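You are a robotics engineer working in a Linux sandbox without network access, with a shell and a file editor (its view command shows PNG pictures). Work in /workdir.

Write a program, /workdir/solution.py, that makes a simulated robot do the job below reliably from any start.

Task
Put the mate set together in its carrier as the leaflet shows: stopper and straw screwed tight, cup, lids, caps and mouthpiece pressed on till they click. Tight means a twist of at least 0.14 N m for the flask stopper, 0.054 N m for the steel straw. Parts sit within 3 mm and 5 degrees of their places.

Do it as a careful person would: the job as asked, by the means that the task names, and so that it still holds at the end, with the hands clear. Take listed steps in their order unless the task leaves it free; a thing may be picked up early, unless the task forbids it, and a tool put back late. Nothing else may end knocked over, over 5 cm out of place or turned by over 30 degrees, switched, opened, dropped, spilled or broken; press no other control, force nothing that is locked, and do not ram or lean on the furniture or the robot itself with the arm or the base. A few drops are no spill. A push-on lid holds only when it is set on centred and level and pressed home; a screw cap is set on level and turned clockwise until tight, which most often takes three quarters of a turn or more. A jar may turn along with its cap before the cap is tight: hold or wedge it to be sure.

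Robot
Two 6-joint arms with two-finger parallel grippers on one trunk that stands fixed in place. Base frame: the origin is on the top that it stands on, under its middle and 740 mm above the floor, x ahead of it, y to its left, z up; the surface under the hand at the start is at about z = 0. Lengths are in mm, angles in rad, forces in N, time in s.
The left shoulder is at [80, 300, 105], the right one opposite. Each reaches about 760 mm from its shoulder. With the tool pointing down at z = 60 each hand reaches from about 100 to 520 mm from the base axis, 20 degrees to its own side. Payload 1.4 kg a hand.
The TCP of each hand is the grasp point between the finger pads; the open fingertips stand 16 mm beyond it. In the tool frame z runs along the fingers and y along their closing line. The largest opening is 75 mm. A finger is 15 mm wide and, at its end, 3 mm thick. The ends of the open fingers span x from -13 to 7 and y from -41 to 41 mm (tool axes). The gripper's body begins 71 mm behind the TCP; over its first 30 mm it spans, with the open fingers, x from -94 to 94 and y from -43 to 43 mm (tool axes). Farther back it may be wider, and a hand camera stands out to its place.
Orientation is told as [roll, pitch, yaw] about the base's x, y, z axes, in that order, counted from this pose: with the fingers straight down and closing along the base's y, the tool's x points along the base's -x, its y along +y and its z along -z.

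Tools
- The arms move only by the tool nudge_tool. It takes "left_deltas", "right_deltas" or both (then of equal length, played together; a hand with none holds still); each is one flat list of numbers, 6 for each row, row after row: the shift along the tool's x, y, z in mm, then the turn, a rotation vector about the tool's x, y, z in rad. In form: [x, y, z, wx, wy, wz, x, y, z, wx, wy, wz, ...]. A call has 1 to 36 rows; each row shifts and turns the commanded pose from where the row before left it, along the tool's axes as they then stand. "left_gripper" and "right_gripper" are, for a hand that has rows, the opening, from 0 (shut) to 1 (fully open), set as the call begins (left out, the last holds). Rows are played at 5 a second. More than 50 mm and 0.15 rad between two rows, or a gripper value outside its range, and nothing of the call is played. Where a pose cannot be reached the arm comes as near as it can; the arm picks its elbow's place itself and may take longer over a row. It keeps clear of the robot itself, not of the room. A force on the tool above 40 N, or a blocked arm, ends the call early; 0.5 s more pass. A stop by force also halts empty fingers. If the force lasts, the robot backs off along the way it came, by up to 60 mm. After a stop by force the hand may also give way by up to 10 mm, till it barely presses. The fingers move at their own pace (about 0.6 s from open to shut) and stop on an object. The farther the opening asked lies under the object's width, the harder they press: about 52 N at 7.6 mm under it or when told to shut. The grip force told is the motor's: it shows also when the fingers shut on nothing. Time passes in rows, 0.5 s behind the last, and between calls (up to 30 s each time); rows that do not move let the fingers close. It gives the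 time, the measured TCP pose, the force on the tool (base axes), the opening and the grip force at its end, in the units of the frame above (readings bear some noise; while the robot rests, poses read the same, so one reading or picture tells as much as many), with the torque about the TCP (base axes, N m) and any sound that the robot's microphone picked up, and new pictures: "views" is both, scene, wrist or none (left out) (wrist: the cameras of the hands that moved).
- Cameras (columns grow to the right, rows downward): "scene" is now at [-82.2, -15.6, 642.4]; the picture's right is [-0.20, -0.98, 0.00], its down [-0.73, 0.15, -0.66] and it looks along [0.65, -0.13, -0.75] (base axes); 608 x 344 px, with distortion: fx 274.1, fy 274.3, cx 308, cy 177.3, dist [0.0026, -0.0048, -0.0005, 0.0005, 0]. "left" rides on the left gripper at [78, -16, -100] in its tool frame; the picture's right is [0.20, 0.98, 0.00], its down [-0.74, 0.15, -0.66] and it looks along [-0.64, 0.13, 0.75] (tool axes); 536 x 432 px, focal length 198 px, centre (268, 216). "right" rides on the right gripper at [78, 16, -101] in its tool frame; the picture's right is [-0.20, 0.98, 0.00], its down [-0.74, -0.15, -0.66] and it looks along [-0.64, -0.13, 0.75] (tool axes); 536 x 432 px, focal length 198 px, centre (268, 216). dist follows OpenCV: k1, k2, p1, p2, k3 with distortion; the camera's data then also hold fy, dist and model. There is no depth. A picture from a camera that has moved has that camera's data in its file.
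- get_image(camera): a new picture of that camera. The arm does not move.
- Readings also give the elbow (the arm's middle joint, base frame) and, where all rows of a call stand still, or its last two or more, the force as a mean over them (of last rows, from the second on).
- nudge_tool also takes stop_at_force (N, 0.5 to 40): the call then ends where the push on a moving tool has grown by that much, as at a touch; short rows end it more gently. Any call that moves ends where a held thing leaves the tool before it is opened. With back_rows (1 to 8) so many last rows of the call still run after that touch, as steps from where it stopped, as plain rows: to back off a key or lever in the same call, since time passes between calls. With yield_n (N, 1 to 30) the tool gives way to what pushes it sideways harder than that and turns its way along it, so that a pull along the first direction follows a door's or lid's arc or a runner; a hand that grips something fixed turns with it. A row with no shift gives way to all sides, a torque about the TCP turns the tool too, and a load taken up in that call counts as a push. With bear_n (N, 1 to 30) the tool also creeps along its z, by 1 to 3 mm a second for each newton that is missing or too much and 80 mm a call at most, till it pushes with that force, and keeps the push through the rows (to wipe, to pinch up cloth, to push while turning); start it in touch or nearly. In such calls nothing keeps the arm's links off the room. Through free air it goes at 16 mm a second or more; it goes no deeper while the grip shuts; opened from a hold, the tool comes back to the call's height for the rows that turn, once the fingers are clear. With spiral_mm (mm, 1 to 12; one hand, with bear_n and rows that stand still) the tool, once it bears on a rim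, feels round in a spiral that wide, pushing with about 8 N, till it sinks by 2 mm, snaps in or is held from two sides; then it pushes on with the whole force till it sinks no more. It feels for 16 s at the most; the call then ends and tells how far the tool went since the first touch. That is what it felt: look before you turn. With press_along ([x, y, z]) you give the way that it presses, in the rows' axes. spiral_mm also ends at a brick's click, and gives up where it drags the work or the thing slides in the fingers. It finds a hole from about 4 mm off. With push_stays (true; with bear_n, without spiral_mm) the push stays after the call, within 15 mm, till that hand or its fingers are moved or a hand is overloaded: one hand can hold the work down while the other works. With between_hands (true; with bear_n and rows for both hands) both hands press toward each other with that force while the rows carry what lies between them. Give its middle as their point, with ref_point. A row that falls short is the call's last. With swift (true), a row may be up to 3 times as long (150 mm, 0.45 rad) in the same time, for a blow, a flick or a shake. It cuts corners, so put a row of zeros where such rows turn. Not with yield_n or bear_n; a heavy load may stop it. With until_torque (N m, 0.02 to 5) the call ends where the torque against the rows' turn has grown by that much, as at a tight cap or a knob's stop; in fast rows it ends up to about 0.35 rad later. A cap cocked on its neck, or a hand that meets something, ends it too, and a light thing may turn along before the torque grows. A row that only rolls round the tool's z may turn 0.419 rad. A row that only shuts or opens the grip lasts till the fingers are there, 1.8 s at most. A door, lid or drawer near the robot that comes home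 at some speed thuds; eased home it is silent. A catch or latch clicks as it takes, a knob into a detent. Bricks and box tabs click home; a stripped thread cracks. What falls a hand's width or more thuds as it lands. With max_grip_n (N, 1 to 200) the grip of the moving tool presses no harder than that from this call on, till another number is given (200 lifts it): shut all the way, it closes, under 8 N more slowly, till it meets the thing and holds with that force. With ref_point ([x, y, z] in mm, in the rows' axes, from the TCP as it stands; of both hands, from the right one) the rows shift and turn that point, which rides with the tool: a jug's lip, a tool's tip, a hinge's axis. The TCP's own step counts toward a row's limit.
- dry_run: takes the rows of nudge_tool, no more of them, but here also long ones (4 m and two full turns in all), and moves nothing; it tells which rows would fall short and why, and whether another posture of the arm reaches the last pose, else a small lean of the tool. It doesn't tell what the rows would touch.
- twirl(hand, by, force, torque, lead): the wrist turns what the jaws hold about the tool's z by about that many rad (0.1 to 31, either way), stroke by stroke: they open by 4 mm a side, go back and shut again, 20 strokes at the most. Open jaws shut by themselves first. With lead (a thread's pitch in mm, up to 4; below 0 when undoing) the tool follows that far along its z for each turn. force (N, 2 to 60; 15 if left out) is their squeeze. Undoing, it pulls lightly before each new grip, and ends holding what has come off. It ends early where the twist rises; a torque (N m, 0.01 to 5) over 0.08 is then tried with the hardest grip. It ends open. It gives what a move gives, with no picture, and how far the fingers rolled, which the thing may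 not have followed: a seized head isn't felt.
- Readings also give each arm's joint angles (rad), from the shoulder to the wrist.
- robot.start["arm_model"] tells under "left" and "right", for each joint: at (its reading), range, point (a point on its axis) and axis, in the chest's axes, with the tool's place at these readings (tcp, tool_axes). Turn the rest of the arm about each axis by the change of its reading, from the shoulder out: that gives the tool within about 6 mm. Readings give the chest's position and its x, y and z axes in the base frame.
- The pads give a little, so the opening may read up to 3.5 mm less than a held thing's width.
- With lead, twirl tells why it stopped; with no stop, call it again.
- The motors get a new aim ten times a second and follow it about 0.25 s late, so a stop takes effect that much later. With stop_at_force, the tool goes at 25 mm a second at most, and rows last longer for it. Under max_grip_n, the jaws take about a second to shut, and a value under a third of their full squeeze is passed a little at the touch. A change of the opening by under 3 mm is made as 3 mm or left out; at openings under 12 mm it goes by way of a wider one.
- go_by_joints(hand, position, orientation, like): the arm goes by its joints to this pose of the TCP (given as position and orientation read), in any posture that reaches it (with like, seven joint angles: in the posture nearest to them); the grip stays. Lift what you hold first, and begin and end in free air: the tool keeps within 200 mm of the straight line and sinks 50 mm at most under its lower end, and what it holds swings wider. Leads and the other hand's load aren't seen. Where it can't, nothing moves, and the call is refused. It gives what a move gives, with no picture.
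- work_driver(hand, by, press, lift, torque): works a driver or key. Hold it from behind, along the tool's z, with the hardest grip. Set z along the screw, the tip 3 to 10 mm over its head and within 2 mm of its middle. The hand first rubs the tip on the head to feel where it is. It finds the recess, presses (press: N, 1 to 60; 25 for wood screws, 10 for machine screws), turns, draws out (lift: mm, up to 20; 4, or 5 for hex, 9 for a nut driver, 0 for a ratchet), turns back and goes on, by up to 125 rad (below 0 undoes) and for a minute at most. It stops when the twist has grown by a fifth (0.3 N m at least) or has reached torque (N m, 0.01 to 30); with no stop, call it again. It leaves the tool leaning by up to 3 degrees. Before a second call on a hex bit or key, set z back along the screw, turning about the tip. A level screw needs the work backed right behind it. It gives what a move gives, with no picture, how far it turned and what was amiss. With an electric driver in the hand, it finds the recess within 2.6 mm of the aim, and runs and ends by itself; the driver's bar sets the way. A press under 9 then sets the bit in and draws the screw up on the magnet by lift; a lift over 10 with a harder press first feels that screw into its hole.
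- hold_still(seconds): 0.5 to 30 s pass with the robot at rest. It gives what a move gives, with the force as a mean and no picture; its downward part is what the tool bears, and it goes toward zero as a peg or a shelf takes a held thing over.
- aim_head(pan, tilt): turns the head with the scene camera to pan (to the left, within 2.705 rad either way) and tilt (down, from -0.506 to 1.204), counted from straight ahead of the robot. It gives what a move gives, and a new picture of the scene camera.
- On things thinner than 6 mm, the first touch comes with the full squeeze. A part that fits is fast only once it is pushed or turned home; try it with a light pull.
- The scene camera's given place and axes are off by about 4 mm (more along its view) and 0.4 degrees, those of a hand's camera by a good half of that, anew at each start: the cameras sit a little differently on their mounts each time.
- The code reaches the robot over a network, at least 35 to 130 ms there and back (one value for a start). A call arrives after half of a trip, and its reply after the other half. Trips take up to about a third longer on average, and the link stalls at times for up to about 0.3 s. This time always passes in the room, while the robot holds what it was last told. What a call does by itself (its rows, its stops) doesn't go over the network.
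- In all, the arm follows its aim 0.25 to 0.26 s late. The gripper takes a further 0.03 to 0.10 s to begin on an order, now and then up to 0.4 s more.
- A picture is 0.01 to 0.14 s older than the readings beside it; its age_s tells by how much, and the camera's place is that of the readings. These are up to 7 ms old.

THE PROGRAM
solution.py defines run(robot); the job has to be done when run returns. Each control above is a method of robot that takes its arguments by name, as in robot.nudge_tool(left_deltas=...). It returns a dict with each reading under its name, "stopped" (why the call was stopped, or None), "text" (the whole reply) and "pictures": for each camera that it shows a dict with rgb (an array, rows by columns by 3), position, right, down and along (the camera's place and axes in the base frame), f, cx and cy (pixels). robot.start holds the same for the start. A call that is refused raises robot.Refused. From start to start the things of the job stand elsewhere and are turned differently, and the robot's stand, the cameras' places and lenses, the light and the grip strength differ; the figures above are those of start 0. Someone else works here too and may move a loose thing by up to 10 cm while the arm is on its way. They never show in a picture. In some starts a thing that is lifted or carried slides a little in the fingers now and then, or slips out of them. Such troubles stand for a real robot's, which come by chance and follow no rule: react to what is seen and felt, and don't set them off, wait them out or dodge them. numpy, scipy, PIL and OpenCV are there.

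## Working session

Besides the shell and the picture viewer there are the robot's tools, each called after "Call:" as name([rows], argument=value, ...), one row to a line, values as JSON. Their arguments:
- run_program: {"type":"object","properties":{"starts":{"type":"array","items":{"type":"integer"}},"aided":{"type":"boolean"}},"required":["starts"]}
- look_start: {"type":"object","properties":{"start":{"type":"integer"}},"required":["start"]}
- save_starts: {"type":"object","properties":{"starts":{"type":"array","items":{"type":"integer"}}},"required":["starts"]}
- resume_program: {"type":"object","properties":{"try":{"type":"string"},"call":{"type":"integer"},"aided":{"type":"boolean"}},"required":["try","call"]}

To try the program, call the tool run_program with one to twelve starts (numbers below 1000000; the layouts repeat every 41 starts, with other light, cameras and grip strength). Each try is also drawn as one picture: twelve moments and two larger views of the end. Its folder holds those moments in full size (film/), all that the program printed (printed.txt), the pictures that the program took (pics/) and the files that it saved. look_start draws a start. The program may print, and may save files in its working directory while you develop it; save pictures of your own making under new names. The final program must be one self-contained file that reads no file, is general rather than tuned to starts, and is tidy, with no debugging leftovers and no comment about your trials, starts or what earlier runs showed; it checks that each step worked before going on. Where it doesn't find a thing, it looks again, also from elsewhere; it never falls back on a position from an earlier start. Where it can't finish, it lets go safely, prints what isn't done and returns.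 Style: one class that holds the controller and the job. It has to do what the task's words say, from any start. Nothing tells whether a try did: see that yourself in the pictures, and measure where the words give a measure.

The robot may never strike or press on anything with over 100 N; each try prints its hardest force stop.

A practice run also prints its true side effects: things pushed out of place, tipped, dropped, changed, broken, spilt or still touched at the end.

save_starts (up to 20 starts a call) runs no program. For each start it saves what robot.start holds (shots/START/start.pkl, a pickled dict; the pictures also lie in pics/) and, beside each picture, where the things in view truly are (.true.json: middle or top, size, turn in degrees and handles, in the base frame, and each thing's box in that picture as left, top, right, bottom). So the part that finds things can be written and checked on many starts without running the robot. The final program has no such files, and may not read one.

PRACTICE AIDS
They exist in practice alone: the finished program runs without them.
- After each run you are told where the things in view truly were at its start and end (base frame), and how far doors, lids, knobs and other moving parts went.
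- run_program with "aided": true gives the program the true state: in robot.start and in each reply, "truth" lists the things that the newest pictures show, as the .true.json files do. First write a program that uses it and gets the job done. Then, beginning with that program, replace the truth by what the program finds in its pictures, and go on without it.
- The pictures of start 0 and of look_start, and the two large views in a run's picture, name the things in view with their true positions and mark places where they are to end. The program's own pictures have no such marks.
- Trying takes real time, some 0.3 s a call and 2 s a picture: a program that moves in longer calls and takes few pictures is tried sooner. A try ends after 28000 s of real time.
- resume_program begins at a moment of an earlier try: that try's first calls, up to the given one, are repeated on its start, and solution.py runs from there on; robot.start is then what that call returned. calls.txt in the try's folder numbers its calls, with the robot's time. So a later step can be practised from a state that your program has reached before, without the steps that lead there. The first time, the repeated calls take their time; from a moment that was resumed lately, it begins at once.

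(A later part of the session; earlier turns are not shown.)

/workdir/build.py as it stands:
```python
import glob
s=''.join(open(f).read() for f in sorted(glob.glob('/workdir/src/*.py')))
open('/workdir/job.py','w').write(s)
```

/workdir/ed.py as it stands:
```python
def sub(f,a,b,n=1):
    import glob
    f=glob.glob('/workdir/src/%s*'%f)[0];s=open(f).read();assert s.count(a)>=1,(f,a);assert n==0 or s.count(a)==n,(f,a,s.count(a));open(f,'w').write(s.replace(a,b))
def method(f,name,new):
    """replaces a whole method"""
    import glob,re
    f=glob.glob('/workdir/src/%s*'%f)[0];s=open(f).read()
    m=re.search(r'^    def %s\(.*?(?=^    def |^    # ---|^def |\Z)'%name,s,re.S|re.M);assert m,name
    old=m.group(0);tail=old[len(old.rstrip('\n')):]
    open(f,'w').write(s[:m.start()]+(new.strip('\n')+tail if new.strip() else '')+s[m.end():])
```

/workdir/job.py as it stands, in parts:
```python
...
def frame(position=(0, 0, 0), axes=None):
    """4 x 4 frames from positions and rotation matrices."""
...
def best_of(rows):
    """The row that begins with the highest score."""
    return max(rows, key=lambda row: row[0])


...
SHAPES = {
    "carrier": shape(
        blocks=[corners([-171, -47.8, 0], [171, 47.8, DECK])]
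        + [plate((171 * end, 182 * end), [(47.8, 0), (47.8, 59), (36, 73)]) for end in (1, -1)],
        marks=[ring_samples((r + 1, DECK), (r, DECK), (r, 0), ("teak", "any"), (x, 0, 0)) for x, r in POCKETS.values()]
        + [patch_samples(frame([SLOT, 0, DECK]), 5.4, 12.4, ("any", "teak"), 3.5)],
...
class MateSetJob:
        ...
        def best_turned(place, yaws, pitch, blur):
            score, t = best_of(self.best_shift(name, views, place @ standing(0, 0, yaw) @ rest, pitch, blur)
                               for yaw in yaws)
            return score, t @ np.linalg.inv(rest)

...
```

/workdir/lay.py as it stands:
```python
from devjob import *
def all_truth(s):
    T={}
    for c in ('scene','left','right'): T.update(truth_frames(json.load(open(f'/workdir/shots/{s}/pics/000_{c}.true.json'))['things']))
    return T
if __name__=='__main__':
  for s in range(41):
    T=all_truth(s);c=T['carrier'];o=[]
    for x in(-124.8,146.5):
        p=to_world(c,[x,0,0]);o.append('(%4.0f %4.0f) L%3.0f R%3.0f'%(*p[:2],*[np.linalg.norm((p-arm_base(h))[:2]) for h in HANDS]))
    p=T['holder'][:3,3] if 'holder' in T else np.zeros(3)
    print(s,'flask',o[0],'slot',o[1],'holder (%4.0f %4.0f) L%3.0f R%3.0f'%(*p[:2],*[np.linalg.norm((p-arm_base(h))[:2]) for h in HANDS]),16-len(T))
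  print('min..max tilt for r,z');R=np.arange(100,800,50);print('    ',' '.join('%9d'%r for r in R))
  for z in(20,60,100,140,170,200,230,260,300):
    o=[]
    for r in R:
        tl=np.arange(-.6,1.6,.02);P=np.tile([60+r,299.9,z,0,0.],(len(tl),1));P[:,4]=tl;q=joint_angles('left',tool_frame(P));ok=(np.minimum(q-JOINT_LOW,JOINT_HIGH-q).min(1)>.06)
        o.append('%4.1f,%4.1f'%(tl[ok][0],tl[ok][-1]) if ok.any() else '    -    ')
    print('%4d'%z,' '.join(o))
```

```bash
cd /workdir && cat src/50_seeing.py
```

```text
    # -------------------------------------------------------------------------------------------------------- seeing

    def view_from(self, camera, picture):
        """A view, with the robot's parts as they stand in its way."""
        view = new_view(camera, picture)
        if camera in HANDS:
            view.mount = self.mounts.setdefault(camera, np.linalg.inv(self.read_frame(camera)) @ view.mount)
        self.pin(view)
        return view

    def pin(self, view):
        """Notes in a view where its camera and the robot's parts are now thought to be."""
        view.lens = self.lens(view)
        view.robot = self.robot_solids(view.camera)

    def lens(self, view, state=None):
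        """The true frame of the camera that took a view."""
        carrier = self.where(view.camera if view.camera in HANDS else None, state)
        return carrier @ view.mount @ displaced(self.unknowns((view.camera, "camera"), state))

    def robot_solids(self, camera):
        """The grippers' blocks and the balls of the robot's other parts that may hide things from a camera."""
        blocks, balls = [], [BODY_BALLS]
        for hand in HANDS:
            t = self.where(hand)
            blocks += [to_world(t, block) for block in hand_blocks(hand, self.opening[hand])]
            centres, radii, _ = self.balls(hand, self.true_joints(hand, t), self.opening[hand])
            count = len(hand_balls(hand, 0)) + sum(map(len, ARM_BALLS))
            balls.append(np.c_[centres, radii][np.r_[:sum(map(len, ARM_BALLS)), count - (hand != camera):count]])
        return SimpleNamespace(blocks=blocks, planes=[planes_of(block) - [0, 0, 0, 1.2] for block in blocks],
                               balls=np.concatenate(balls))

    def hidden(self, solids, eye, points, without=()):
        """Whether the robot's solids or the things hide these points from the place eye."""
        hidden = np.zeros(len(points), bool)
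        if solids:
            hidden = behind_balls(solids.balls[:, :3], solids.balls[:, 3], eye, points)
            for planes in solids.planes:
                hidden |= behind_planes(planes, eye, points)
        for name in self.things:
            form, t = SHAPES[name], self.where(name)
            bound = to_world(t, [[0, 0, form.height / 2]]), np.hypot(form.radius, form.height / 2)
            near = np.flatnonzero(behind_balls(*bound, eye, points) & ~hidden)
            if name not in without and len(near):
                hidden[near] = behind_shape(form, to_local(t, eye), to_local(t, points[near]))
        return hidden

    def visible_samples(self, view, name, seen_at, t, without=None):
        """The edge samples that show of a thing at the frame t, which is seen_at in the camera's frame."""
        form, eye = SHAPES[name], np.linalg.inv(seen_at)[:3, 3]
        samples = contours(form, eye)
        points = samples[:, :3] + 0.3 * unit(samples[:, 6:9] + samples[:, 12:15])
        shown = in_picture(view, to_world(seen_at, points)) & ~behind_shape(form, eye, points)
        column, row = pixels(view, to_world(seen_at, points[shown])).round().astype(int).T
        shown[shown] = ~view.blown[row, column] | (samples[shown, 18:20] > STUFFS.index("white")).any(1)
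        if name not in HANDS:
            shown[shown] = ~self.hidden(view.robot, to_world(t, eye), to_world(t, points[shown]), without or [name])
        return samples[shown]

    def visible_trace(self, view, name, seen_at):
        samples = self.visible_samples(view, name, seen_at, self.where(name))
        return traced(view, samples, seen_at, 0.6) if len(samples) >= 8 else None

    def misfit(self, view, name, seen_at, state):
        """The shift and turn from seen_at to where the state puts a thing in the camera's frame, and its derivative."""
        states = state + np.r_[np.zeros((1, len(state))), 1e-5 * np.eye(len(state))]
        t = np.linalg.inv(self.lens(view, states) @ seen_at) @ self.where(name, states)
        steps = np.c_[t[:, :3, 3], rotation_vector(t[:, :3, :3])]
        return steps[0], (steps[1:] - steps[0]).T / 1e-5

    def fit(self, view, name):
        """Fits a thing's edges in a view."""
        seen_at = np.linalg.inv(self.lens(view)) @ self.where(name)
        trace = self.visible_trace(view, name, seen_at)
        if trace is None:
            return None
        _, rates = self.misfit(view, name, seen_at, self.mean)
        spread = rates @ self.cov @ rates.T + np.diag(np.square([0.3] * 3 + [0.002] * 3))
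        start, step = seen_at, rough_step(view, trace, spread, self.rng)
        for reach in (3, 2, 2):
            seen_at = start @ displaced(step)
            trace = self.visible_trace(view, name, seen_at)
            if trace is None:
                return None
            offsets, trust = nearest_edges(view, trace, reach)
            outward = (trace.stuffs[:, 0] == 0) * 1.0 - (trace.stuffs[:, 1] == 0)
            rates = np.c_[np.einsum("ni,nij->nj", trace.normal, trace.rates), outward]
            change, prior = np.zeros(7), np.pad(np.linalg.inv(spread), (0, 1)) + np.diag([0] * 6 + [1 / 0.25 ** 2])
            for width in (1.5, 1.0, 0.7, 0.6):
                misses = (offsets - rates @ change) / width
                weights = trust / (1 + misses ** 2) ** 2 / 0.4 ** 2 / np.sqrt(1 + len(trust) / 15)
                information, pull = rates.T * weights @ rates, rates.T * weights @ offsets
                change = np.linalg.solve(information + prior, pull - prior @ np.r_[step, 0])
            step = step + change[:6]
        shared = information[:6, 6] / (information[6, 6] + prior[6, 6])
        agreeing = np.minimum(trust * 2, 1) * ramp(np.abs(offsets - rates @ change), 1.2, 0.6)
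        surprise, support, count = np.sqrt(step @ prior[:6, :6] @ step), agreeing.mean(), len(trust)
        return SimpleNamespace(seen_at=seen_at, information=information[:6, :6] - np.outer(shared, information[6, :6]),
                               pull=pull[:6] - shared * pull[6], support=support, count=count,
                               good=support > 0.5 + 2 / count and surprise < min(2 + count / 15, 5),
                               surprise=surprise, trace=trace, agreeing=agreeing)

    def absorb(self, view, name, fit):
        """Updates the filter with a fit."""
        floor = np.diag(np.square([0.08 + 0.0006 * np.linalg.norm(fit.seen_at[:3, 3])] * 3 + [0.1 * DEG] * 3))
        soften = np.linalg.inv(np.eye(6) + fit.information @ floor)
        information, pull, state = soften @ fit.information, soften @ fit.pull, self.mean
        for _ in range(2):
            step, rates = self.misfit(view, name, fit.seen_at, state)
            gain = self.cov @ rates.T @ np.linalg.inv(np.eye(6) + information @ rates @ self.cov @ rates.T)
            state = self.mean + gain @ (pull - information @ (step + rates @ (self.mean - state)))
        cov = self.cov - gain @ information @ rates @ self.cov
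        self.mean, self.cov = state, (cov + cov.T) / 2

    def take_fits(self, view, names):
        """Fits things in a view one after the other, and takes in the fits that are borne out."""
        fits = {}
        self.pin(view)
        for name in names:
            fit = fits[name] = self.fit(view, name)
            if fit and fit.good:
                self.absorb(view, name, fit)
                self.pin(view)
                self.missed.discard(name)
                if name in self.fallen and self.things[name].parent:
                    self.fallen.discard(name)
            elif fit and fit.count >= 25 and fit.support < GONE and (view.camera in HANDS or name in LANDMARKS):
                self.missed.add(name)
        return {name: fit for name, fit in fits.items() if fit}

    def observe(self, view, names=None, without=None):
        """Fits the things in a view, the plainest first; where hardly any fits, the arm's estimate may be off."""
        def plainness(name):
            return SHAPES[name].radius * SHAPES[name].height / np.sum((self.where(name) - view.lens)[:3, 3] ** 2)

        def support(fits):
            return np.average([fit.support for fit in fits.values()] + [0.5],
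                              weights=[fit.count for fit in fits.values()] + [30])

        names = names or sorted(set(self.things) - {without}, key=plainness, reverse=True)
        before = self.mean, self.cov.copy(), set(self.missed)
        fits = self.take_fits(view, names)
        if view.camera in HANDS and len(fits) > 2 and support(fits) < 0.45:
            after, (self.mean, self.cov, self.missed) = (self.mean, self.cov, self.missed), before
            self.loosen((view.camera, "play"), np.full(6, 3 * DEG))
            again = self.take_fits(view, names)
            if support(again) > 0.62:
                return again
            self.mean, self.cov, self.missed = after
            self.pin(view)
        return fits

    def likely_places(self, name, probe, views, around, count):
        """Scores and frames of places where the views show a thing's probe: a patch of a stuff at some height."""
        form, pitch = SHAPES[name], 4.0
        stuff, (x, y, height), sides, out = probe
        length, width = max(sides), min(sides)
        low, high = np.array([[0, -880], [780, 880]])
        if around is not None:
            low, high = np.clip(around[:2] + np.array([[-1], [1]]) * (around[2] + 1.5 * form.radius + 20), low, high)
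        grid = np.stack(np.meshgrid(*(np.arange(a, b + 1, pitch) for a, b in zip(low, high))), -1)
        votes, voters = np.zeros((2,) + grid.shape[:2], np.float32)
        for view in views:
            eye = view.lens[:3, 3]
            points = np.dstack([grid + out * unit(eye[:2] - grid), np.full(votes.shape, height)])
            ahead = to_local(view.lens, points)
            at = pixels(view, ahead)
            shown = view.weight * in_picture(view, ahead) * sampled(view.free, at)
            votes += shown * sampled(view.odds[STUFFS.index(stuff)], at)
            voters += shown
        votes /= voters + 0.3
        gaps = prism_gaps(np.dstack([grid, np.full(votes.shape, 5)]), 0, 0,
                          self.obstacles(without=self.family(name)) + FIXTURES, 50)
        within_reach = (grid[..., 0] > 65) & (np.hypot(grid[..., 0] - 60, np.abs(grid[..., 1]) - 300) < 730)
        allowed = within_reach & (gaps > 0.8 * min(form.radius, 25))
        if around is not None:
            allowed &= np.linalg.norm(grid - around[:2], axis=-1) < around[2] + np.hypot(x, y)
        yaws = np.arange(*YAWS.get(name, (0, np.pi)), 12 / length) if length > width else np.zeros(1)
        rim = min(width, 25) + 6
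        reach = int((length + rim) / pitch) + 2
        cells, scores = np.mgrid[-reach:reach + 1, -reach:reach + 1].T * pitch, []
        for yaw in yaws:
            turned = np.abs(cells @ spin(2, yaw)[:2, :2])
            outside = np.linalg.norm(np.maximum(turned - sides + width, 0), axis=-1) - width
            inner, outer = ramp(outside, 2, -2), ramp(outside, 0, 4) * ramp(outside, rim + 4, rim)
            if stuff == "edge":
                inner, outer = ramp(np.abs(outside), 5, 1), ramp(outside, -5, -9) * 1.0
            kernel = inner / inner.sum() - (1.2 if stuff == "edge" else 0.7) * outer / outer.sum()
            scores.append(cv2.filter2D(votes, -1, kernel) * allowed)
        score, yaws = np.max(scores, 0), yaws[np.argmax(scores, 0)]
        peaks = np.argwhere((score >= cv2.dilate(score, np.ones((2 * int(width / pitch) + 3,) * 2))) & (score > 0.02))
        return [(score[row, column], standing(*grid[row, column], yaws[row, column]) @ frame([-x, -y, 0]))
                for row, column in peaks[np.argsort(-score[tuple(peaks.T)])[:count]]]

    def unexplained(self, view, name):
        """A mask of a view that is dim where the robot or a known thing outside the named one's family shows."""
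        mask = np.ones(view.light.shape[:2], np.float32)
        hulls = [(outline_of(other, self.where(other)), 0.05) for other in set(self.things) - set(self.family(name))]
        balls = view.robot.balls[:, None]
        discs = list(balls[..., :3] + balls[..., 3:] * CIRCLE @ view.lens[:3, :3].T)
        hulls += [(points, 0.0) for points in view.robot.blocks + discs]
        for points, value in hulls:
            ahead = to_local(view.lens, points)
            ahead = ahead[ahead[:, 2] > 10]
            if len(ahead) > 2:
                at = pixels(view, ahead).clip(-9999, 9999).round().astype(np.int32)
                cv2.fillConvexPoly(mask, cv2.convexHull(at), value)
        return cv2.erode(mask, np.ones((3, 3)))

    def best_shift(self, name, views, t, pitch, blur):
        """The score and the frame of the best level shift of a thing from the frame t, judged in all views."""
        shifts = np.c_[np.mgrid[-4:5, -4:5].reshape(2, -1).T * pitch, np.zeros(81)]
        total, weight = np.zeros(81), 0.5
        for view in views:
            seen_at = np.linalg.inv(view.lens) @ t
            samples = self.visible_samples(view, name, seen_at, t, self.family(name))
            if len(samples) >= 8:
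                share = view.weight * min(len(samples) / (0.4 * len(SHAPES[name].edges)), 1)
                samples = samples[::len(samples) // 70 + 1]
                trace = traced(view, samples, seen_at)
                places = pixels(view, to_local(view.lens, to_world(t, samples[:, :3]) + shifts[:, None]))
                free = 0.2 + 0.8 * sampled(view.free, places)
                total += share * (free * edge_scores(*blurred(view, trace, blur), trace, places, 0.5 + blur)).mean(1)
                weight += share * free.mean()
        return total.max() / weight, frame(shifts[np.argmax(total)]) @ t

    def candidates(self, name, views, around=None, count=3):
        """Scores and frames of the places where the views may show a thing standing on the table, the best first."""
        form, found = SHAPES[name], []
        pitch, turn = np.clip(form.radius / 6, 2.0, 7), min(10 / form.radius, 0.4)
        for view in views:
            view.free = self.unexplained(view, name)
        yaws = {"carrier": (0, np.pi), "filter": (0, 1.05, 2.1)}.get(name, [0])
        rough = [(vote, *self.best_shift(name, views, t @ standing(0, 0, yaw), pitch, 1.5))
                 for vote, t in self.likely_places(name, form.probe, views, around, 3 if name == "carrier" else 7)
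                 for yaw in yaws]
        for vote, _, t in sorted(rough, key=lambda row: -row[0] - row[1])[:count]:
            score, t = best_of(self.best_shift(name, views, t @ standing(0, 0, turn * share), pitch / 3, 0.9)
                               for share in ((-1, -0.5, 0, 0.5, 1) if form.radius > 50 else (0,)))
            found.append((score + vote, t))
        return sorted(found, key=lambda pair: -pair[0])

    def fallen_candidates(self, name, views, around=None, count=3):
        """Scores and frames of the best postures of a fallen part at the places where the views may show it."""
        def best_turned(place, yaws, pitch, blur):
            score, t = best_of(self.best_shift(name, views, place @ standing(0, 0, yaw) @ rest, pitch, blur)
                               for yaw in yaws)
            return score, t @ np.linalg.inv(rest)

        form, look, found = SHAPES[name], FALLEN[name], []
        pitch, turn = max(form.radius / 6, 3.0), min(12 / form.height, 0.4)
        for view in views:
            view.free = self.unexplained(view, name)
        probe = look.stuff, (0, 0, form.radius), (form.radius, form.radius), 0
        for vote, spot in self.likely_places(name, probe, views, around, count):
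            for lean in look.leans:
                rest = leaning(name, lean)
                for yaws in np.array_split(np.arange(0, 2 * np.pi, turn), 4) if lean < 3 else [[0]]:
                    score, place = best_turned(spot, yaws, pitch, 2.5)
                    for fine in (0.6, 0.3, 0.15):
                        nearby = np.arange(-1, 2) * fine * turn
                        score, place = best_turned(place, nearby, fine * pitch / 2, 0.7 + 1.5 * fine)
                    found.append((score + vote, place @ rest))
        return sorted(found, key=lambda pair: -pair[0])

    def evidence(self, name, views, t):
        """By how many edge samples close views speak more for than against a part being at about the frame t."""
        def net_support(seen_at):
            offsets, trust = nearest_edges(view, traced(view, samples, seen_at, 0.6), 2)
            return np.sum(np.minimum(2 * trust, 1) * ramp(np.abs(offsets), 1.8, 0.7) - 0.5)

        total = 0
        for view in views:
            best = np.linalg.inv(view.lens) @ t
            samples = self.visible_samples(view, name, best, t, [name])
            samples = samples[samples[:, 18] != samples[:, 19]]
            if len(samples) >= 8:
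                for count, pitch in ((2, 1.8), (1, 0.7)):
                    best = max(frame(pitch * np.mgrid[-count:count + 1, -count:count + 1, :1].reshape(3, -1).T) @ best,
                               key=net_support)
                total += net_support(best)
        return total

    # ------------------------------------------------------------------------------------------------------- finding

    def stand(self, name, t):
        """Records that a thing rests on the table at about the frame t."""
        form, axes = SHAPES[name], block_diag(t[:3, :3], t[:3, :3])
        if lying(t):
            spread = [5, 5, 0.4, 0.015, 0.015, 6 / form.height]
        else:
            spread = [8, 8, 0.05, 0, 0, 6 / form.radius * bool(form.blocks)]
        self.put(name, t, axes.T * np.square(spread) @ axes)
        for part, place in STORED.items():
            if name == "holder" and part not in self.things:
                self.put(part, t @ place, [0.5, 0.5, 0.5, 0.04, 0.04, 0], name)

    def identify(self, name, views, around):
        """Places a part in the posture that close views bear out best, if they bear out any."""
        found = self.candidates(name, views, around) + self.fallen_candidates(name, views, around, 3)[:9]
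        frames = [t for _, t in found]
        evidence = [self.evidence(name, views, t) for t in frames]
        if max(evidence, default=0) > 12:
            self.stand(name, frames[np.argmax(evidence)])

    def locate(self, names, views, around=None):
        """Searches the views for things, of those that are alike the plainest first; gives those newly placed."""
        placed = []
        for group in ALIKE:
            group = [name for name in group if name in names]
            while group:
                offers = [(score, name, t) for name in group for score, t in self.candidates(name, views, around)[:1]]
                score, name, t = max(offers, key=lambda offer: offer[0], default=(0, None, None))
                if score < FOUND:
                    break
                group.remove(name)
                if name == "holder":
                    t = max((t, t @ standing(0, 0, np.pi)),
                            key=lambda t: self.best_shift("mouthpiece", views, t @ STORED["mouthpiece"], 2, 1.5)[0])
                marks = np.c_[[0, 60 * (SHAPES[name].radius > 50)], np.zeros((2, 2))]
                if name not in self.things or np.abs(to_world(t, marks) - to_world(self.where(name), marks)).max() > 10:
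                    self.stand(name, t)
                    placed.append(name)
                (self.missed.discard if score > SURE else self.missed.add)(name)
        return placed

    def recheck(self, views):
        """Searches for the loose things that were missed, near where they stood; tells whether one was moved."""
        moved = []
        for name in sorted(name for name in self.missed - self.fallen
                           if self.things[name].parent is None and upright(self.where(name))):
            spot = self.where(name)[:2, 3]
            found = self.locate([name], views + [self.overview(bearing_of(spot))], np.r_[spot, 130])
            for view in views * len(found):
                self.observe(view, found)
            moved += found
        return bool(moved)

    def find(self, name):
        """Checks from the head that things stand as they did; a part that does not is looked for till it is found."""
        stored = name in STORED and (name not in self.things or self.things[name].parent == "holder")
        loose = "holder" if stored else name
        self.pinch[name] = PARTS[name].pinch
        self.loosen_stack(name)
        if loose in self.things:
            self.observe(self.overview(0.6 * bearing_of(self.where(loose)[:2, 3])))
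            if name in self.missed:
                self.missed.add(loose)
            self.recheck([])
        for thing in ("carrier", loose, name):
            if self.lost(thing):
                for hand in HANDS:
                    self.park(hand)
                self.search(thing, [self.overview(pan) for pan in (0.45, -0.45)])

    def search(self, name, views):
        """Looks closely at the places where a thing may be, and then at those least seen, till it is found."""
        middle = min(SHAPES[name].height / 2, 40) * UP
        last = [to_world(self.where(name), middle)] if name in self.things else []
        leads, checked = [(SURE, spot) for spot in last], []
        seen = 9.0 * (prism_gaps(TABLE, 0, 0, self.obstacles(without=[name]) + FIXTURES, 20) < 10)
        nearness = np.exp(-(np.linalg.norm(TABLE[:, None] - TABLE, axis=-1) / 110) ** 2)
        for turn in range(24):
            for view in views:
                ahead = to_local(view.lens, TABLE)
                shown = in_picture(view, ahead) & ~self.hidden(view.robot, view.lens[:3, 3], TABLE, [name])
                seen += shown * view.focal[0] ** 2 / np.sum(ahead ** 2, 1)
            found = self.candidates(name, views, count=9)
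            if name in self.fallen or (name in PARTS and turn > 3):
                found += self.fallen_candidates(name, views, count=4)
            leads += [(score - sum(np.linalg.norm(t[:3, 3] - spot) for spot in last) / 1500, to_world(t, middle))
                      for score, t in found if score > (FOUND if turn else 0.45)]
            leads = [lead for lead in leads if all(np.linalg.norm((lead[1] - spot)[:2]) > 30 for spot in checked)]
            if leads and turn % 4 < 3:
                checked.append(best_of(leads)[1])
                views, around = self.look_around(name, checked[-1], 3), np.r_[checked[-1][:2], 60]
                if self.lost(name) and name not in self.fallen:
                    self.locate([name], views, around)
                if self.lost(name) and name in PARTS:
                    self.identify(name, views, around)
                if not self.lost(name):
                    return
            else:
                remoteness = 1 + sum(np.sum((TABLE - spot) ** 2, 1) for spot in last) / 250 ** 2
                least = np.argmax(nearness @ (np.exp(-seen / 0.4) / remoteness))
                seen += 0.5 * nearness[least]
                views = self.look_around(name, TABLE[least], 1)
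        raise RuntimeError(f"the {name} is not to be found")

    def look_around(self, name, target, count):
        """Views of a target from up to so many sides, taken by hands that stay higher than the named thing."""
        views, sides, height = [], [], SHAPES[name].height
        for hand in sorted(HANDS, key=lambda hand: -HANDS[hand] * target[1]):
            most = min(len(views) + 3, count)
            if len(views) < most:
                self.park(OTHER[hand])
                poses, lenses = self.viewpoints(hand, target, self.obstacles(hand), 120, 180 + 1.5 * height, 0.4, 1.1)
                for pose, lens in zip(poses, lenses):
                    side = bearing_of(lens - target)
                    if (len(views) < most and min(pose[2], lens[2] - 25) > height + 18
                            and all(abs(wrapped(side - other)) > 0.5 for other in sides)
                            and not self.hidden(None, lens, target[None], self.missed | self.fallen | {name})[0]
                            and self.passes(hand, pose)):
                        self.travel(hand, pose, WIDEST)
                        views += self.snap(hand)
                        self.observe(views[-1])
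                        sides.append(side)
        return views

    def orient(self, name, views):
        """Turns the estimate of a flat thing, which looks alike from many sides, to the yaw that suits the views."""
        t, parent = self.where(name), self.things[name].parent
        for view in views:
            view.free = np.ones(view.light.shape[:2], np.float32)
        yaws = wrapped(np.arange(20) * np.pi / 20, np.pi)
        scores = [sum(self.best_shift(name, [view], t @ standing(0, 0, yaw), 0.4, 0.8)[0] for view in views)
                  for yaw in yaws]
        if abs(yaws[np.argmax(scores)]) > 0.2:
            self.put(name, t @ standing(0, 0, yaws[np.argmax(scores)]), [1, 1, 0.5, 0.01, 0.01, 0.1], parent)

    def snap(self, *hands):
        """Views from the cameras of these hands."""
        still = {hand + "_deltas": [0.0] * 6 for hand in hands}
        reply = self.take_reading(self.robot.nudge_tool(views="wrist", **still))
        return [self.view_from(hand, reply["pictures"][hand]) for hand in hands]

    def overview(self, pan, tilt=0.9):
        return self.view_from("scene", self.take_reading(self.robot.aim_head(pan=pan, tilt=tilt))["pictures"]["scene"])

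    def survey(self):
        """Finds all things and, with them as landmarks, the errors of the arms."""
        pictures = self.robot.start["pictures"]
        for hand in HANDS:
            self.observe(self.view_from(hand, pictures[hand]), [hand])
        views = [self.view_from("scene", pictures["scene"])]
        for hand in HANDS:
            self.rise(hand, max(240 - self.where(hand)[2, 3], 10))
        for hand in HANDS:
            self.park(hand)
        views += [self.overview(pan) for pan in (0.45, -0.45, 0.0)]
        self.locate(LANDMARKS, views)
        for view in views[1:]:
            self.observe(view)
        for view in views:
            view.lens = self.lens(view)
        for hand in HANDS:
            views += self.tour(hand)
        self.locate(LANDMARKS + ["steel cup"], views)
        for name in sorted(LANDMARKS + ["steel cup", "filter"], key=lambda name: -SHAPES[name].height):
            if self.lost(name):
                self.attempt(self.search, name, views)

    def tour(self, hand):
        """Views of the table from a hand, and one from the head of what the parked arm hides."""
        views = []
        for pose in sided(hand, TOUR):
            if self.room(hand, tool_frame([pose]), WIDEST, self.obstacles(hand))[0] > 15 and self.passes(hand, pose):
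                self.travel(hand, pose, WIDEST)
                views += self.snap(hand)
                self.observe(views[-1])
                if len(views) == 2:
                    views.append(self.overview(0.9 * HANDS[hand], 1.0))
        self.park(hand)
        return views
```

```bash
cd /workdir && grep -n "FALLEN" -A14 src/22_parts.py | head -50; grep -n "def leaning" -A12 src/*.py; time python idt.py 04
```

```text
68:    t = frame(axes=spin(1, lean)) @ frame(-FALLEN[name].middle * UP)
69-    return frame(-outline_of(name, t)[:, 2].min() * UP) @ t
70-
71-
72-def upright(t):
73-    return t[2, 2] > 0.95
74-
75-
76-def lying(t):
77-    return abs(t[2, 2]) < 0.95
78-
79-
80-def pairings(picks, places, slack):
81-    """For rows of holds: the merits of going from each to each, and the lean by which the part then is off."""
82-    miss = wrapped(picks[:, 6, None] - places[:, 6])
--
102:FALLEN = {
103-    "sugar tin": fallen("yellow", 20), "yerba tin": fallen("green", 25), "flask": fallen("red", 45, [90]),
104-    "filter": fallen("speck", 26, [86]), "mate cup": fallen("olive", 38, [84, 180]), "straw": fallen("brass", 78, [90]),
105-    "stopper": fallen("black", 17, [76, 90, 180]), "steel cup": fallen("speck", 26),
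106-    "yellow lid": fallen("yellow", 17, [123, 90, 180]), "green lid": fallen("green", 17, [128, 90, 180]),
107-    "mouthpiece": fallen("blue", 12), "yellow cap": fallen("yellow", 8), "green cap": fallen("green", 8)}
108-STEPS = (("sugar tin", "yerba tin", "flask"), ("filter", "mate cup"), ("straw", "stopper"), ("yellow lid", "green lid"),
109-         ("steel cup",), ("mouthpiece", "yellow cap", "green cap"))
110-TILTS, ALL_TILTS, SWINGS = np.arange(0, 1.35, 0.1), np.arange(-1, 1.45, 0.1), np.arange(-1.8, 1.81, 0.2)
111-SLIPS = [slipped(0.0, 0.6, 0.008), slipped(0.08, 3, 0.012), slipped(0.16, 3, 0.08), slipped(0.18, 12, 0.012),
112-         slipped(0.28, 12, 0.2),
113-         *(slipped(0.32, 8, 0.18, drop, turn) for turn in (0, 0.35, -0.35, 0.7, -0.7) for drop in (0.9, 0.45, 0))]
114-FIRMEST, PINCH, LIFT, CAUTION = 36.0, 11.0, 40.0, 6.0
src/22_parts.py:66:def leaning(name, lean):
src/22_parts.py-67-    """The frame of a part that touches the table and leans toward x, with its middle over the origin."""
src/22_parts.py-68-    t = frame(axes=spin(1, lean)) @ frame(-FALLEN[name].middle * UP)
src/22_parts.py-69-    return frame(-outline_of(name, t)[:, 2].min() * UP) @ t
src/22_parts.py-70-
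src/22_parts.py-71-
src/22_parts.py-72-def upright(t):
src/22_parts.py-73-    return t[2, 2] > 0.95
src/22_parts.py-74-
src/22_parts.py-75-
src/22_parts.py-76-def lying(t):
src/22_parts.py-77-    return abs(t[2, 2]) < 0.95
src/22_parts.py-78-
start311 162 flask 3 t92 [(59, 90, -20, 21), (3, 90, 161, 15), (-46, 90, -107, 59)] 2s
start311 175 flask 3 t92 [(38, 90, -20, 21), (-30, 90, -4, 22), (-44, 90, -102, 66)] 2s
start311 187 flask 3 t92 [(58, 90, -20, 21), (-14, 90, -102, 60), (-37, 90, 161, 20)] 2s
start311 199 flask 3 t92 [(62, 90, -20, 23), (-24, 90, -97, 55), (-46, 90, 161, 33)] 2s
start311 211 flask 3 t92 [(54, 90, -20, 21), (-3, 90, 160, 17), (-29, 90, -103, 46)] 2s
start311 224 flask 3 t92 [(80, 90, 159, 5), (43, 90, -21, 26), (-24, 90, -106, 50)] 2s
start311 262 flask 3 t90 [(140, 90, 180, 5), (138, 90, -180, 5), (56, 90, 0, 21)] 3s
start311 300 flask 3 t90 [(149, 90, 68, 4), (64, 90, -113, 17), (-58, 90, -112, 63)] 3s
start312 61 sugar tin 3 t90 [(155, 90, -120, 3), (-4, 90, 61, 13), (-24, 90, 60, 40)] 3s
start312 107 sugar tin 3 t90 [(168, 90, -68, 2), (-5, 90, 113, 15), (-37, 90, 113, 38)] 3s
start312 253 flask 1 t90 [(21, 90, 65, 25), (-7, 90, 160, 61), (-8, 90, -112, 9)] 1s
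start312 315 flask 3 t90 [(182, 90, 165, 2), (78, 90, -15, 22), (-28, 90, -15, 75)] 3s
start312 354 flask 3 t90 [(55, 90, 23, 23), (4, 90, -157, 38), (-62, 90, 1, 32)] 2s
start312 398 flask 3 t90 [(152, 90, 90, 2), (149, 90, 90, 2), (55, 90, -90, 21)] 3s
real	0m40.272s
user	0m50.307s
sys	0m0.204s
```

```bash
cd /workdir && cp -r src src_ctx17 && cat > /tmp/e1.py <<'EOF'
from ed import *
sub('50','''                    score, place = best_turned(spot, yaws, pitch, 2.5)
''','''                    score, place = best_turned(spot, yaws, pitch, 2.5)
                    score, place = best_of(best_turned(place @ frame([slide, 0, 0]), [0], pitch, 2.5)
                                           for slide in slides)
''')
sub('50','''        pitch, turn = max(form.radius / 6, 3.0), min(12 / form.height, 0.4)
''','''        pitch, turn = max(form.radius / 6, 3.0), min(12 / form.height, 0.4)
        slides = 6 * pitch * np.arange(-(form.height // (12 * pitch)), form.height // (12 * pitch) + 1)
''')
EOF
python /tmp/e1.py && python build.py && time python idt.py 04; python - <<'EOF'
import sys; sys.path.insert(0,'/workdir')
import job
for n in job.FALLEN: f=job.SHAPES[n]; p=max(f.radius/6,3); print(n, round(f.height), round(f.radius), f.height//(12*p))
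EOF
```

```text
start311 162 flask 3 t92 [(130, 90, 160, 2), (59, 90, -20, 21), (-39, 90, -104, 71)] 2s
start311 175 flask 3 t92 [(92, 90, 161, 3), (38, 90, -20, 21), (-28, 90, -3, 22)] 2s
start311 187 flask 3 t92 [(110, 90, 160, 1), (58, 90, -20, 21), (1, 90, -96, 90)] 2s
start311 199 flask 3 t92 [(114, 90, 160, 2), (61, 90, -21, 22), (-3, 90, -97, 108)] 2s
start311 211 flask 3 t92 [(104, 90, 159, 1), (53, 90, -20, 21), (-36, 90, -102, 69)] 2s
start311 224 flask 3 t92 [(105, 90, 160, 1), (42, 90, -20, 21), (-17, 90, -107, 67)] 2s
start311 262 flask 3 t90 [(141, 90, -180, 5), (140, 90, 180, 5), (138, 90, -180, 5)] 4s
start311 300 flask 3 t90 [(149, 90, 68, 4), (148, 90, 68, 4), (64, 90, -113, 17)] 4s
start312 61 sugar tin 3 t90 [(155, 90, -120, 3), (155, 90, -120, 3), (-4, 90, 61, 13)] 3s
start312 107 sugar tin 3 t90 [(168, 90, -68, 2), (162, 90, -67, 2), (51, 90, 113, 2)] 3s
start312 253 flask 1 t90 [(50, 90, -116, 4), (21, 90, 65, 24), (-6, 90, 160, 61)] 1s
start312 315 flask 3 t90 [(186, 90, 164, 2), (182, 90, 165, 2), (80, 90, -15, 22)] 4s
start312 354 flask 3 t90 [(131, 90, -156, 3), (55, 90, 23, 23), (-67, 90, 1, 36)] 2s
start312 398 flask 3 t90 [(152, 90, 90, 2), (151, 90, 90, 2), (149, 90, 90, 2)] 4s
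sugar tin 77 22 1.0
yerba tin 99 27 1.0
flask 185 29 3.0
filter 52 12 1.0
mate cup 87 28 1.0
straw 128 7 3.0
stopper 31 19 0.0
steel cup 53 29 0.0
yellow lid 40 22 0.0
green lid 40 27 0.0
mouthpiece 24 7 0.0
yellow cap 17 11 0.0
green cap 17 13 0.0
real	0m45.688s
user	0m55.879s
sys	0m0.208s
```

```bash
cd /workdir && ls runs | sed 's/_.*//' | sort | uniq -c | tr '\n' ';'; echo; python idt.py 038 > /tmp/idt_new.txt; wc -l /tmp/idt_new.txt; awk '{print $3,$4}' /tmp/idt_new.txt | sort | uniq -c; awk 'length>120' job.py | wc -l; python mock.py smoke | cut -c1-120 | tail -2; python mock.py 3 | cut -c1-160 | tail -3
```

```text
      8 038;      1 040;      6 041;     12 042;      1 043;     12 044;
105 /tmp/idt_new.txt
      1 flask 3
      1 sugar tin
    103 yellow lid
0
    12 identify flask 1 views [(67, 0, 0), (25, 90, 17), (-1, 90, -71)]  

3 The mate set is put together.
    sti:R5/13 yti:L2/11 ffl:L6/14 ffi:R3/13 mcu:L3/14 sst:R4/13 (r2.0) sst:R6/13 (l1.6h) yli:R4/13 gli:L2/10 scu:L6/8 mmo:R4/13 yca:R2/14 gca:R4/13 272 2653 cal
```

```bash
cd /workdir && cat src/80_job.py
```

```text
    # ------------------------------------------------------------------------------------------------------- the job

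    def sits(self, name, play=0.0):
        """Whether a part is seen to be on its base, at its seat or up to the play above it."""
        if self.lost(name) or self.things[name].parent != PARTS[name].base:
            return False
        place, lean = self.offset(name, PARTS[name])
        return np.linalg.norm(place - np.clip(place[2], 0, play) * UP) < 2.8 and lean < 4 * DEG

    def take(self, name, planner):
        """Picks up a part for the leg that the planner gives."""
        if name == "filter" and upright(self.where(name)):
            self.orient(name, self.look_around(name, to_world(self.where(name), 22 * UP), 4))
        leg = planner(name)
        if not leg:
            (self.fallen if name in self.strayed else self.strayed).add(name)
            raise self.cramped(f"no way to bring the {name} to its place")
        self.pick(name, leg)
        return leg

    def stage(self, name):
        """Moves a part aside early if the parts before it, once in the carrier, would bar the way to it."""
        if name in self.fallen:
            self.find(name)
        later = self.foreseen(name)
        leg = upright(self.where(name)) and later.plan(name)
        least = leg.merit + 5 if leg else -50
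        if least < 10 and upright(self.where(name)) and self.relay(name, later, least):
            self.find(name)
            self.set_down(name, self.take(name, lambda name: self.relay(name, self.foreseen(name), least - 3)))

    def assemble(self, name):
        """Brings a part to its seat, makes it fast and checks that it sits there."""
        part = PARTS[name]
        for _ in range(6):
            self.find(name)
            if name in self.fastened or self.sits(name, part.rest * (part.fit == "push")):
                break
            leg = self.take(name, self.plan)
            if leg.goal is part:
                {"loose": self.set_down, "push": self.press, "screw": self.start_thread}[part.fit](name, leg)
                break
            self.set_down(name, leg)
        if part.fit == "screw" and name in self.fastened:
            self.screw(name)
        if part.fit == "push" and name not in self.fastened and self.sits(name, part.rest):
            self.press_anew(name)
        if not self.sits(name) or (part.fit != "loose" and name not in self.fastened):
            raise RuntimeError(f"the {name} does not sit in its place")
        self.left.remove(name)
        self.caution = CAUTION

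    def attempt(self, action, *arguments):
        """Tells whether an action went through, and notes why if it did not."""
        try:
            action(*arguments)
            return True
        except (RuntimeError, LookupError, ValueError, self.robot.Refused) as setback:
            self.reason = setback
            return False

    def unload(self, hand):
        """Puts the part that a hand holds back where it came from, or else somewhere on the table."""
        name = self.held(hand)
        for leg in [self.way_back] * 2 + self.ways_down(hand, name)[:3]:
            if not self.grips(hand, name) or self.attempt(self.set_down, name, leg):
                break
            self.move(hand, frame(30 * UP) @ self.where(hand), stride=10)
        if self.held(hand):
            if self.grips(hand, name):
                height = outline_of(name, self.where(name))[:, 2].min()
                self.move(hand, frame(-height * UP) @ self.where(hand), stride=8, stop_at_force=8)
            goals = [goal for goal in (PARTS[name], self.way_back.goal)
                     if goal.base and np.linalg.norm(self.offset(name, goal)[0][:2]) < 8]
            if goals:
                self.put(name, self.seat_of(goals[0], goals[0].rest), [1, 1, 3, 0.03, 0.03, 0], goals[0].base)
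            else:
                self.stand(name, standing(*self.where(name)[:2, 3]))
            self.fallen.add(name)

    def recover(self):
        """Empties the hands safely and takes them up."""
        for hand in sorted(HANDS, key=lambda hand: self.held(hand) is not None):
            if self.held(hand):
                self.unload(hand)
            if self.reading[hand + "_gripper_force"] > 3:
                self.set_fingers(hand, min(self.opening[hand] + 16, WIDEST))
            self.rise(hand, np.clip(270 - self.where(hand)[2, 3], 5, 70))

    def persist(self, action, *arguments):
        """Tries an action up to three times, emptying the hands after each setback; tells whether it went through."""
        for _ in range(3):
            if self.attempt(action, *arguments):
                return True
            print(f"Setback: {self.reason}.")
            self.attempt(self.recover)
        return False

    def run(self):
        """Does the steps in their order; a part that fails is tried again after the others of its step."""
        self.persist(self.survey)
        for name in [name for step in STEPS[1:] for name in step if name in self.things]:
            self.persist(self.stage, name)
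        for step in STEPS:
            for name in step * 3:
                if name in self.left:
                    self.persist(self.assemble, name)
            if set(step) & set(self.left) - self.fastened:
                break
        if "mouthpiece" not in self.left and not self.persist(self.straighten):
            self.left.append("filter")
        report = f"Not done: {', '.join(self.left)} ({self.reason})." if self.left else "The mate set is put together."
        for hand in HANDS:
            self.attempt(self.park, hand)
        print(report)


def run(robot):
    MateSetJob(robot).run()
```

```bash
cd /workdir && grep -v "yellow lid" /tmp/idt_new.txt; cp exp_full.py solution.py; cat exp_full.py | head -20; cat rv.sh; df -h /workdir | tail -1
```

```text
start102 140 flask 3 t0 [(198, 0, 0, 4), (-25, 90, -56, 82), (-63, 90, 162, 71)] 2s
start111 62 sugar tin 3 t0 [(127, 0, 0, 2), (45, 180, -9, 4), (40, 180, 3, 2)] 4s
import sys,os
os.environ['OMP_NUM_THREADS']='1'
sys.path.insert(0,'/workdir')
from dv import *
def run(robot): go(robot)
#!/bin/bash
# rv.sh NNN [pattern]: batch review, repeats collapsed
for d in runs/$1_start*; do echo "== ${d#runs/}"; grep -h -E "${2:-SETBACK|FAILED|STAGED|UNPRESSED|LOST|relocated|STRAIGHT|END|Trace|Error|out of reach:|RIGHT}" $d/log.txt | sed -E 's/^ *//; s/out of reach: (\w+) hand.*\(row [0-9]+: ([^;(]*).*/OOR \1 \2/; s/ \| missed.*//' | awk '{k=$2 $3 $4 $5 $6 $7 $8 $9; if(c[k]++<2) print; else n++} END{if(n) print "(+" n " repeats)"}' | cut -c1-${W:-130} | head -${H:-14}; done
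/dev/vda        252G  9.5G   72G  12% /
```

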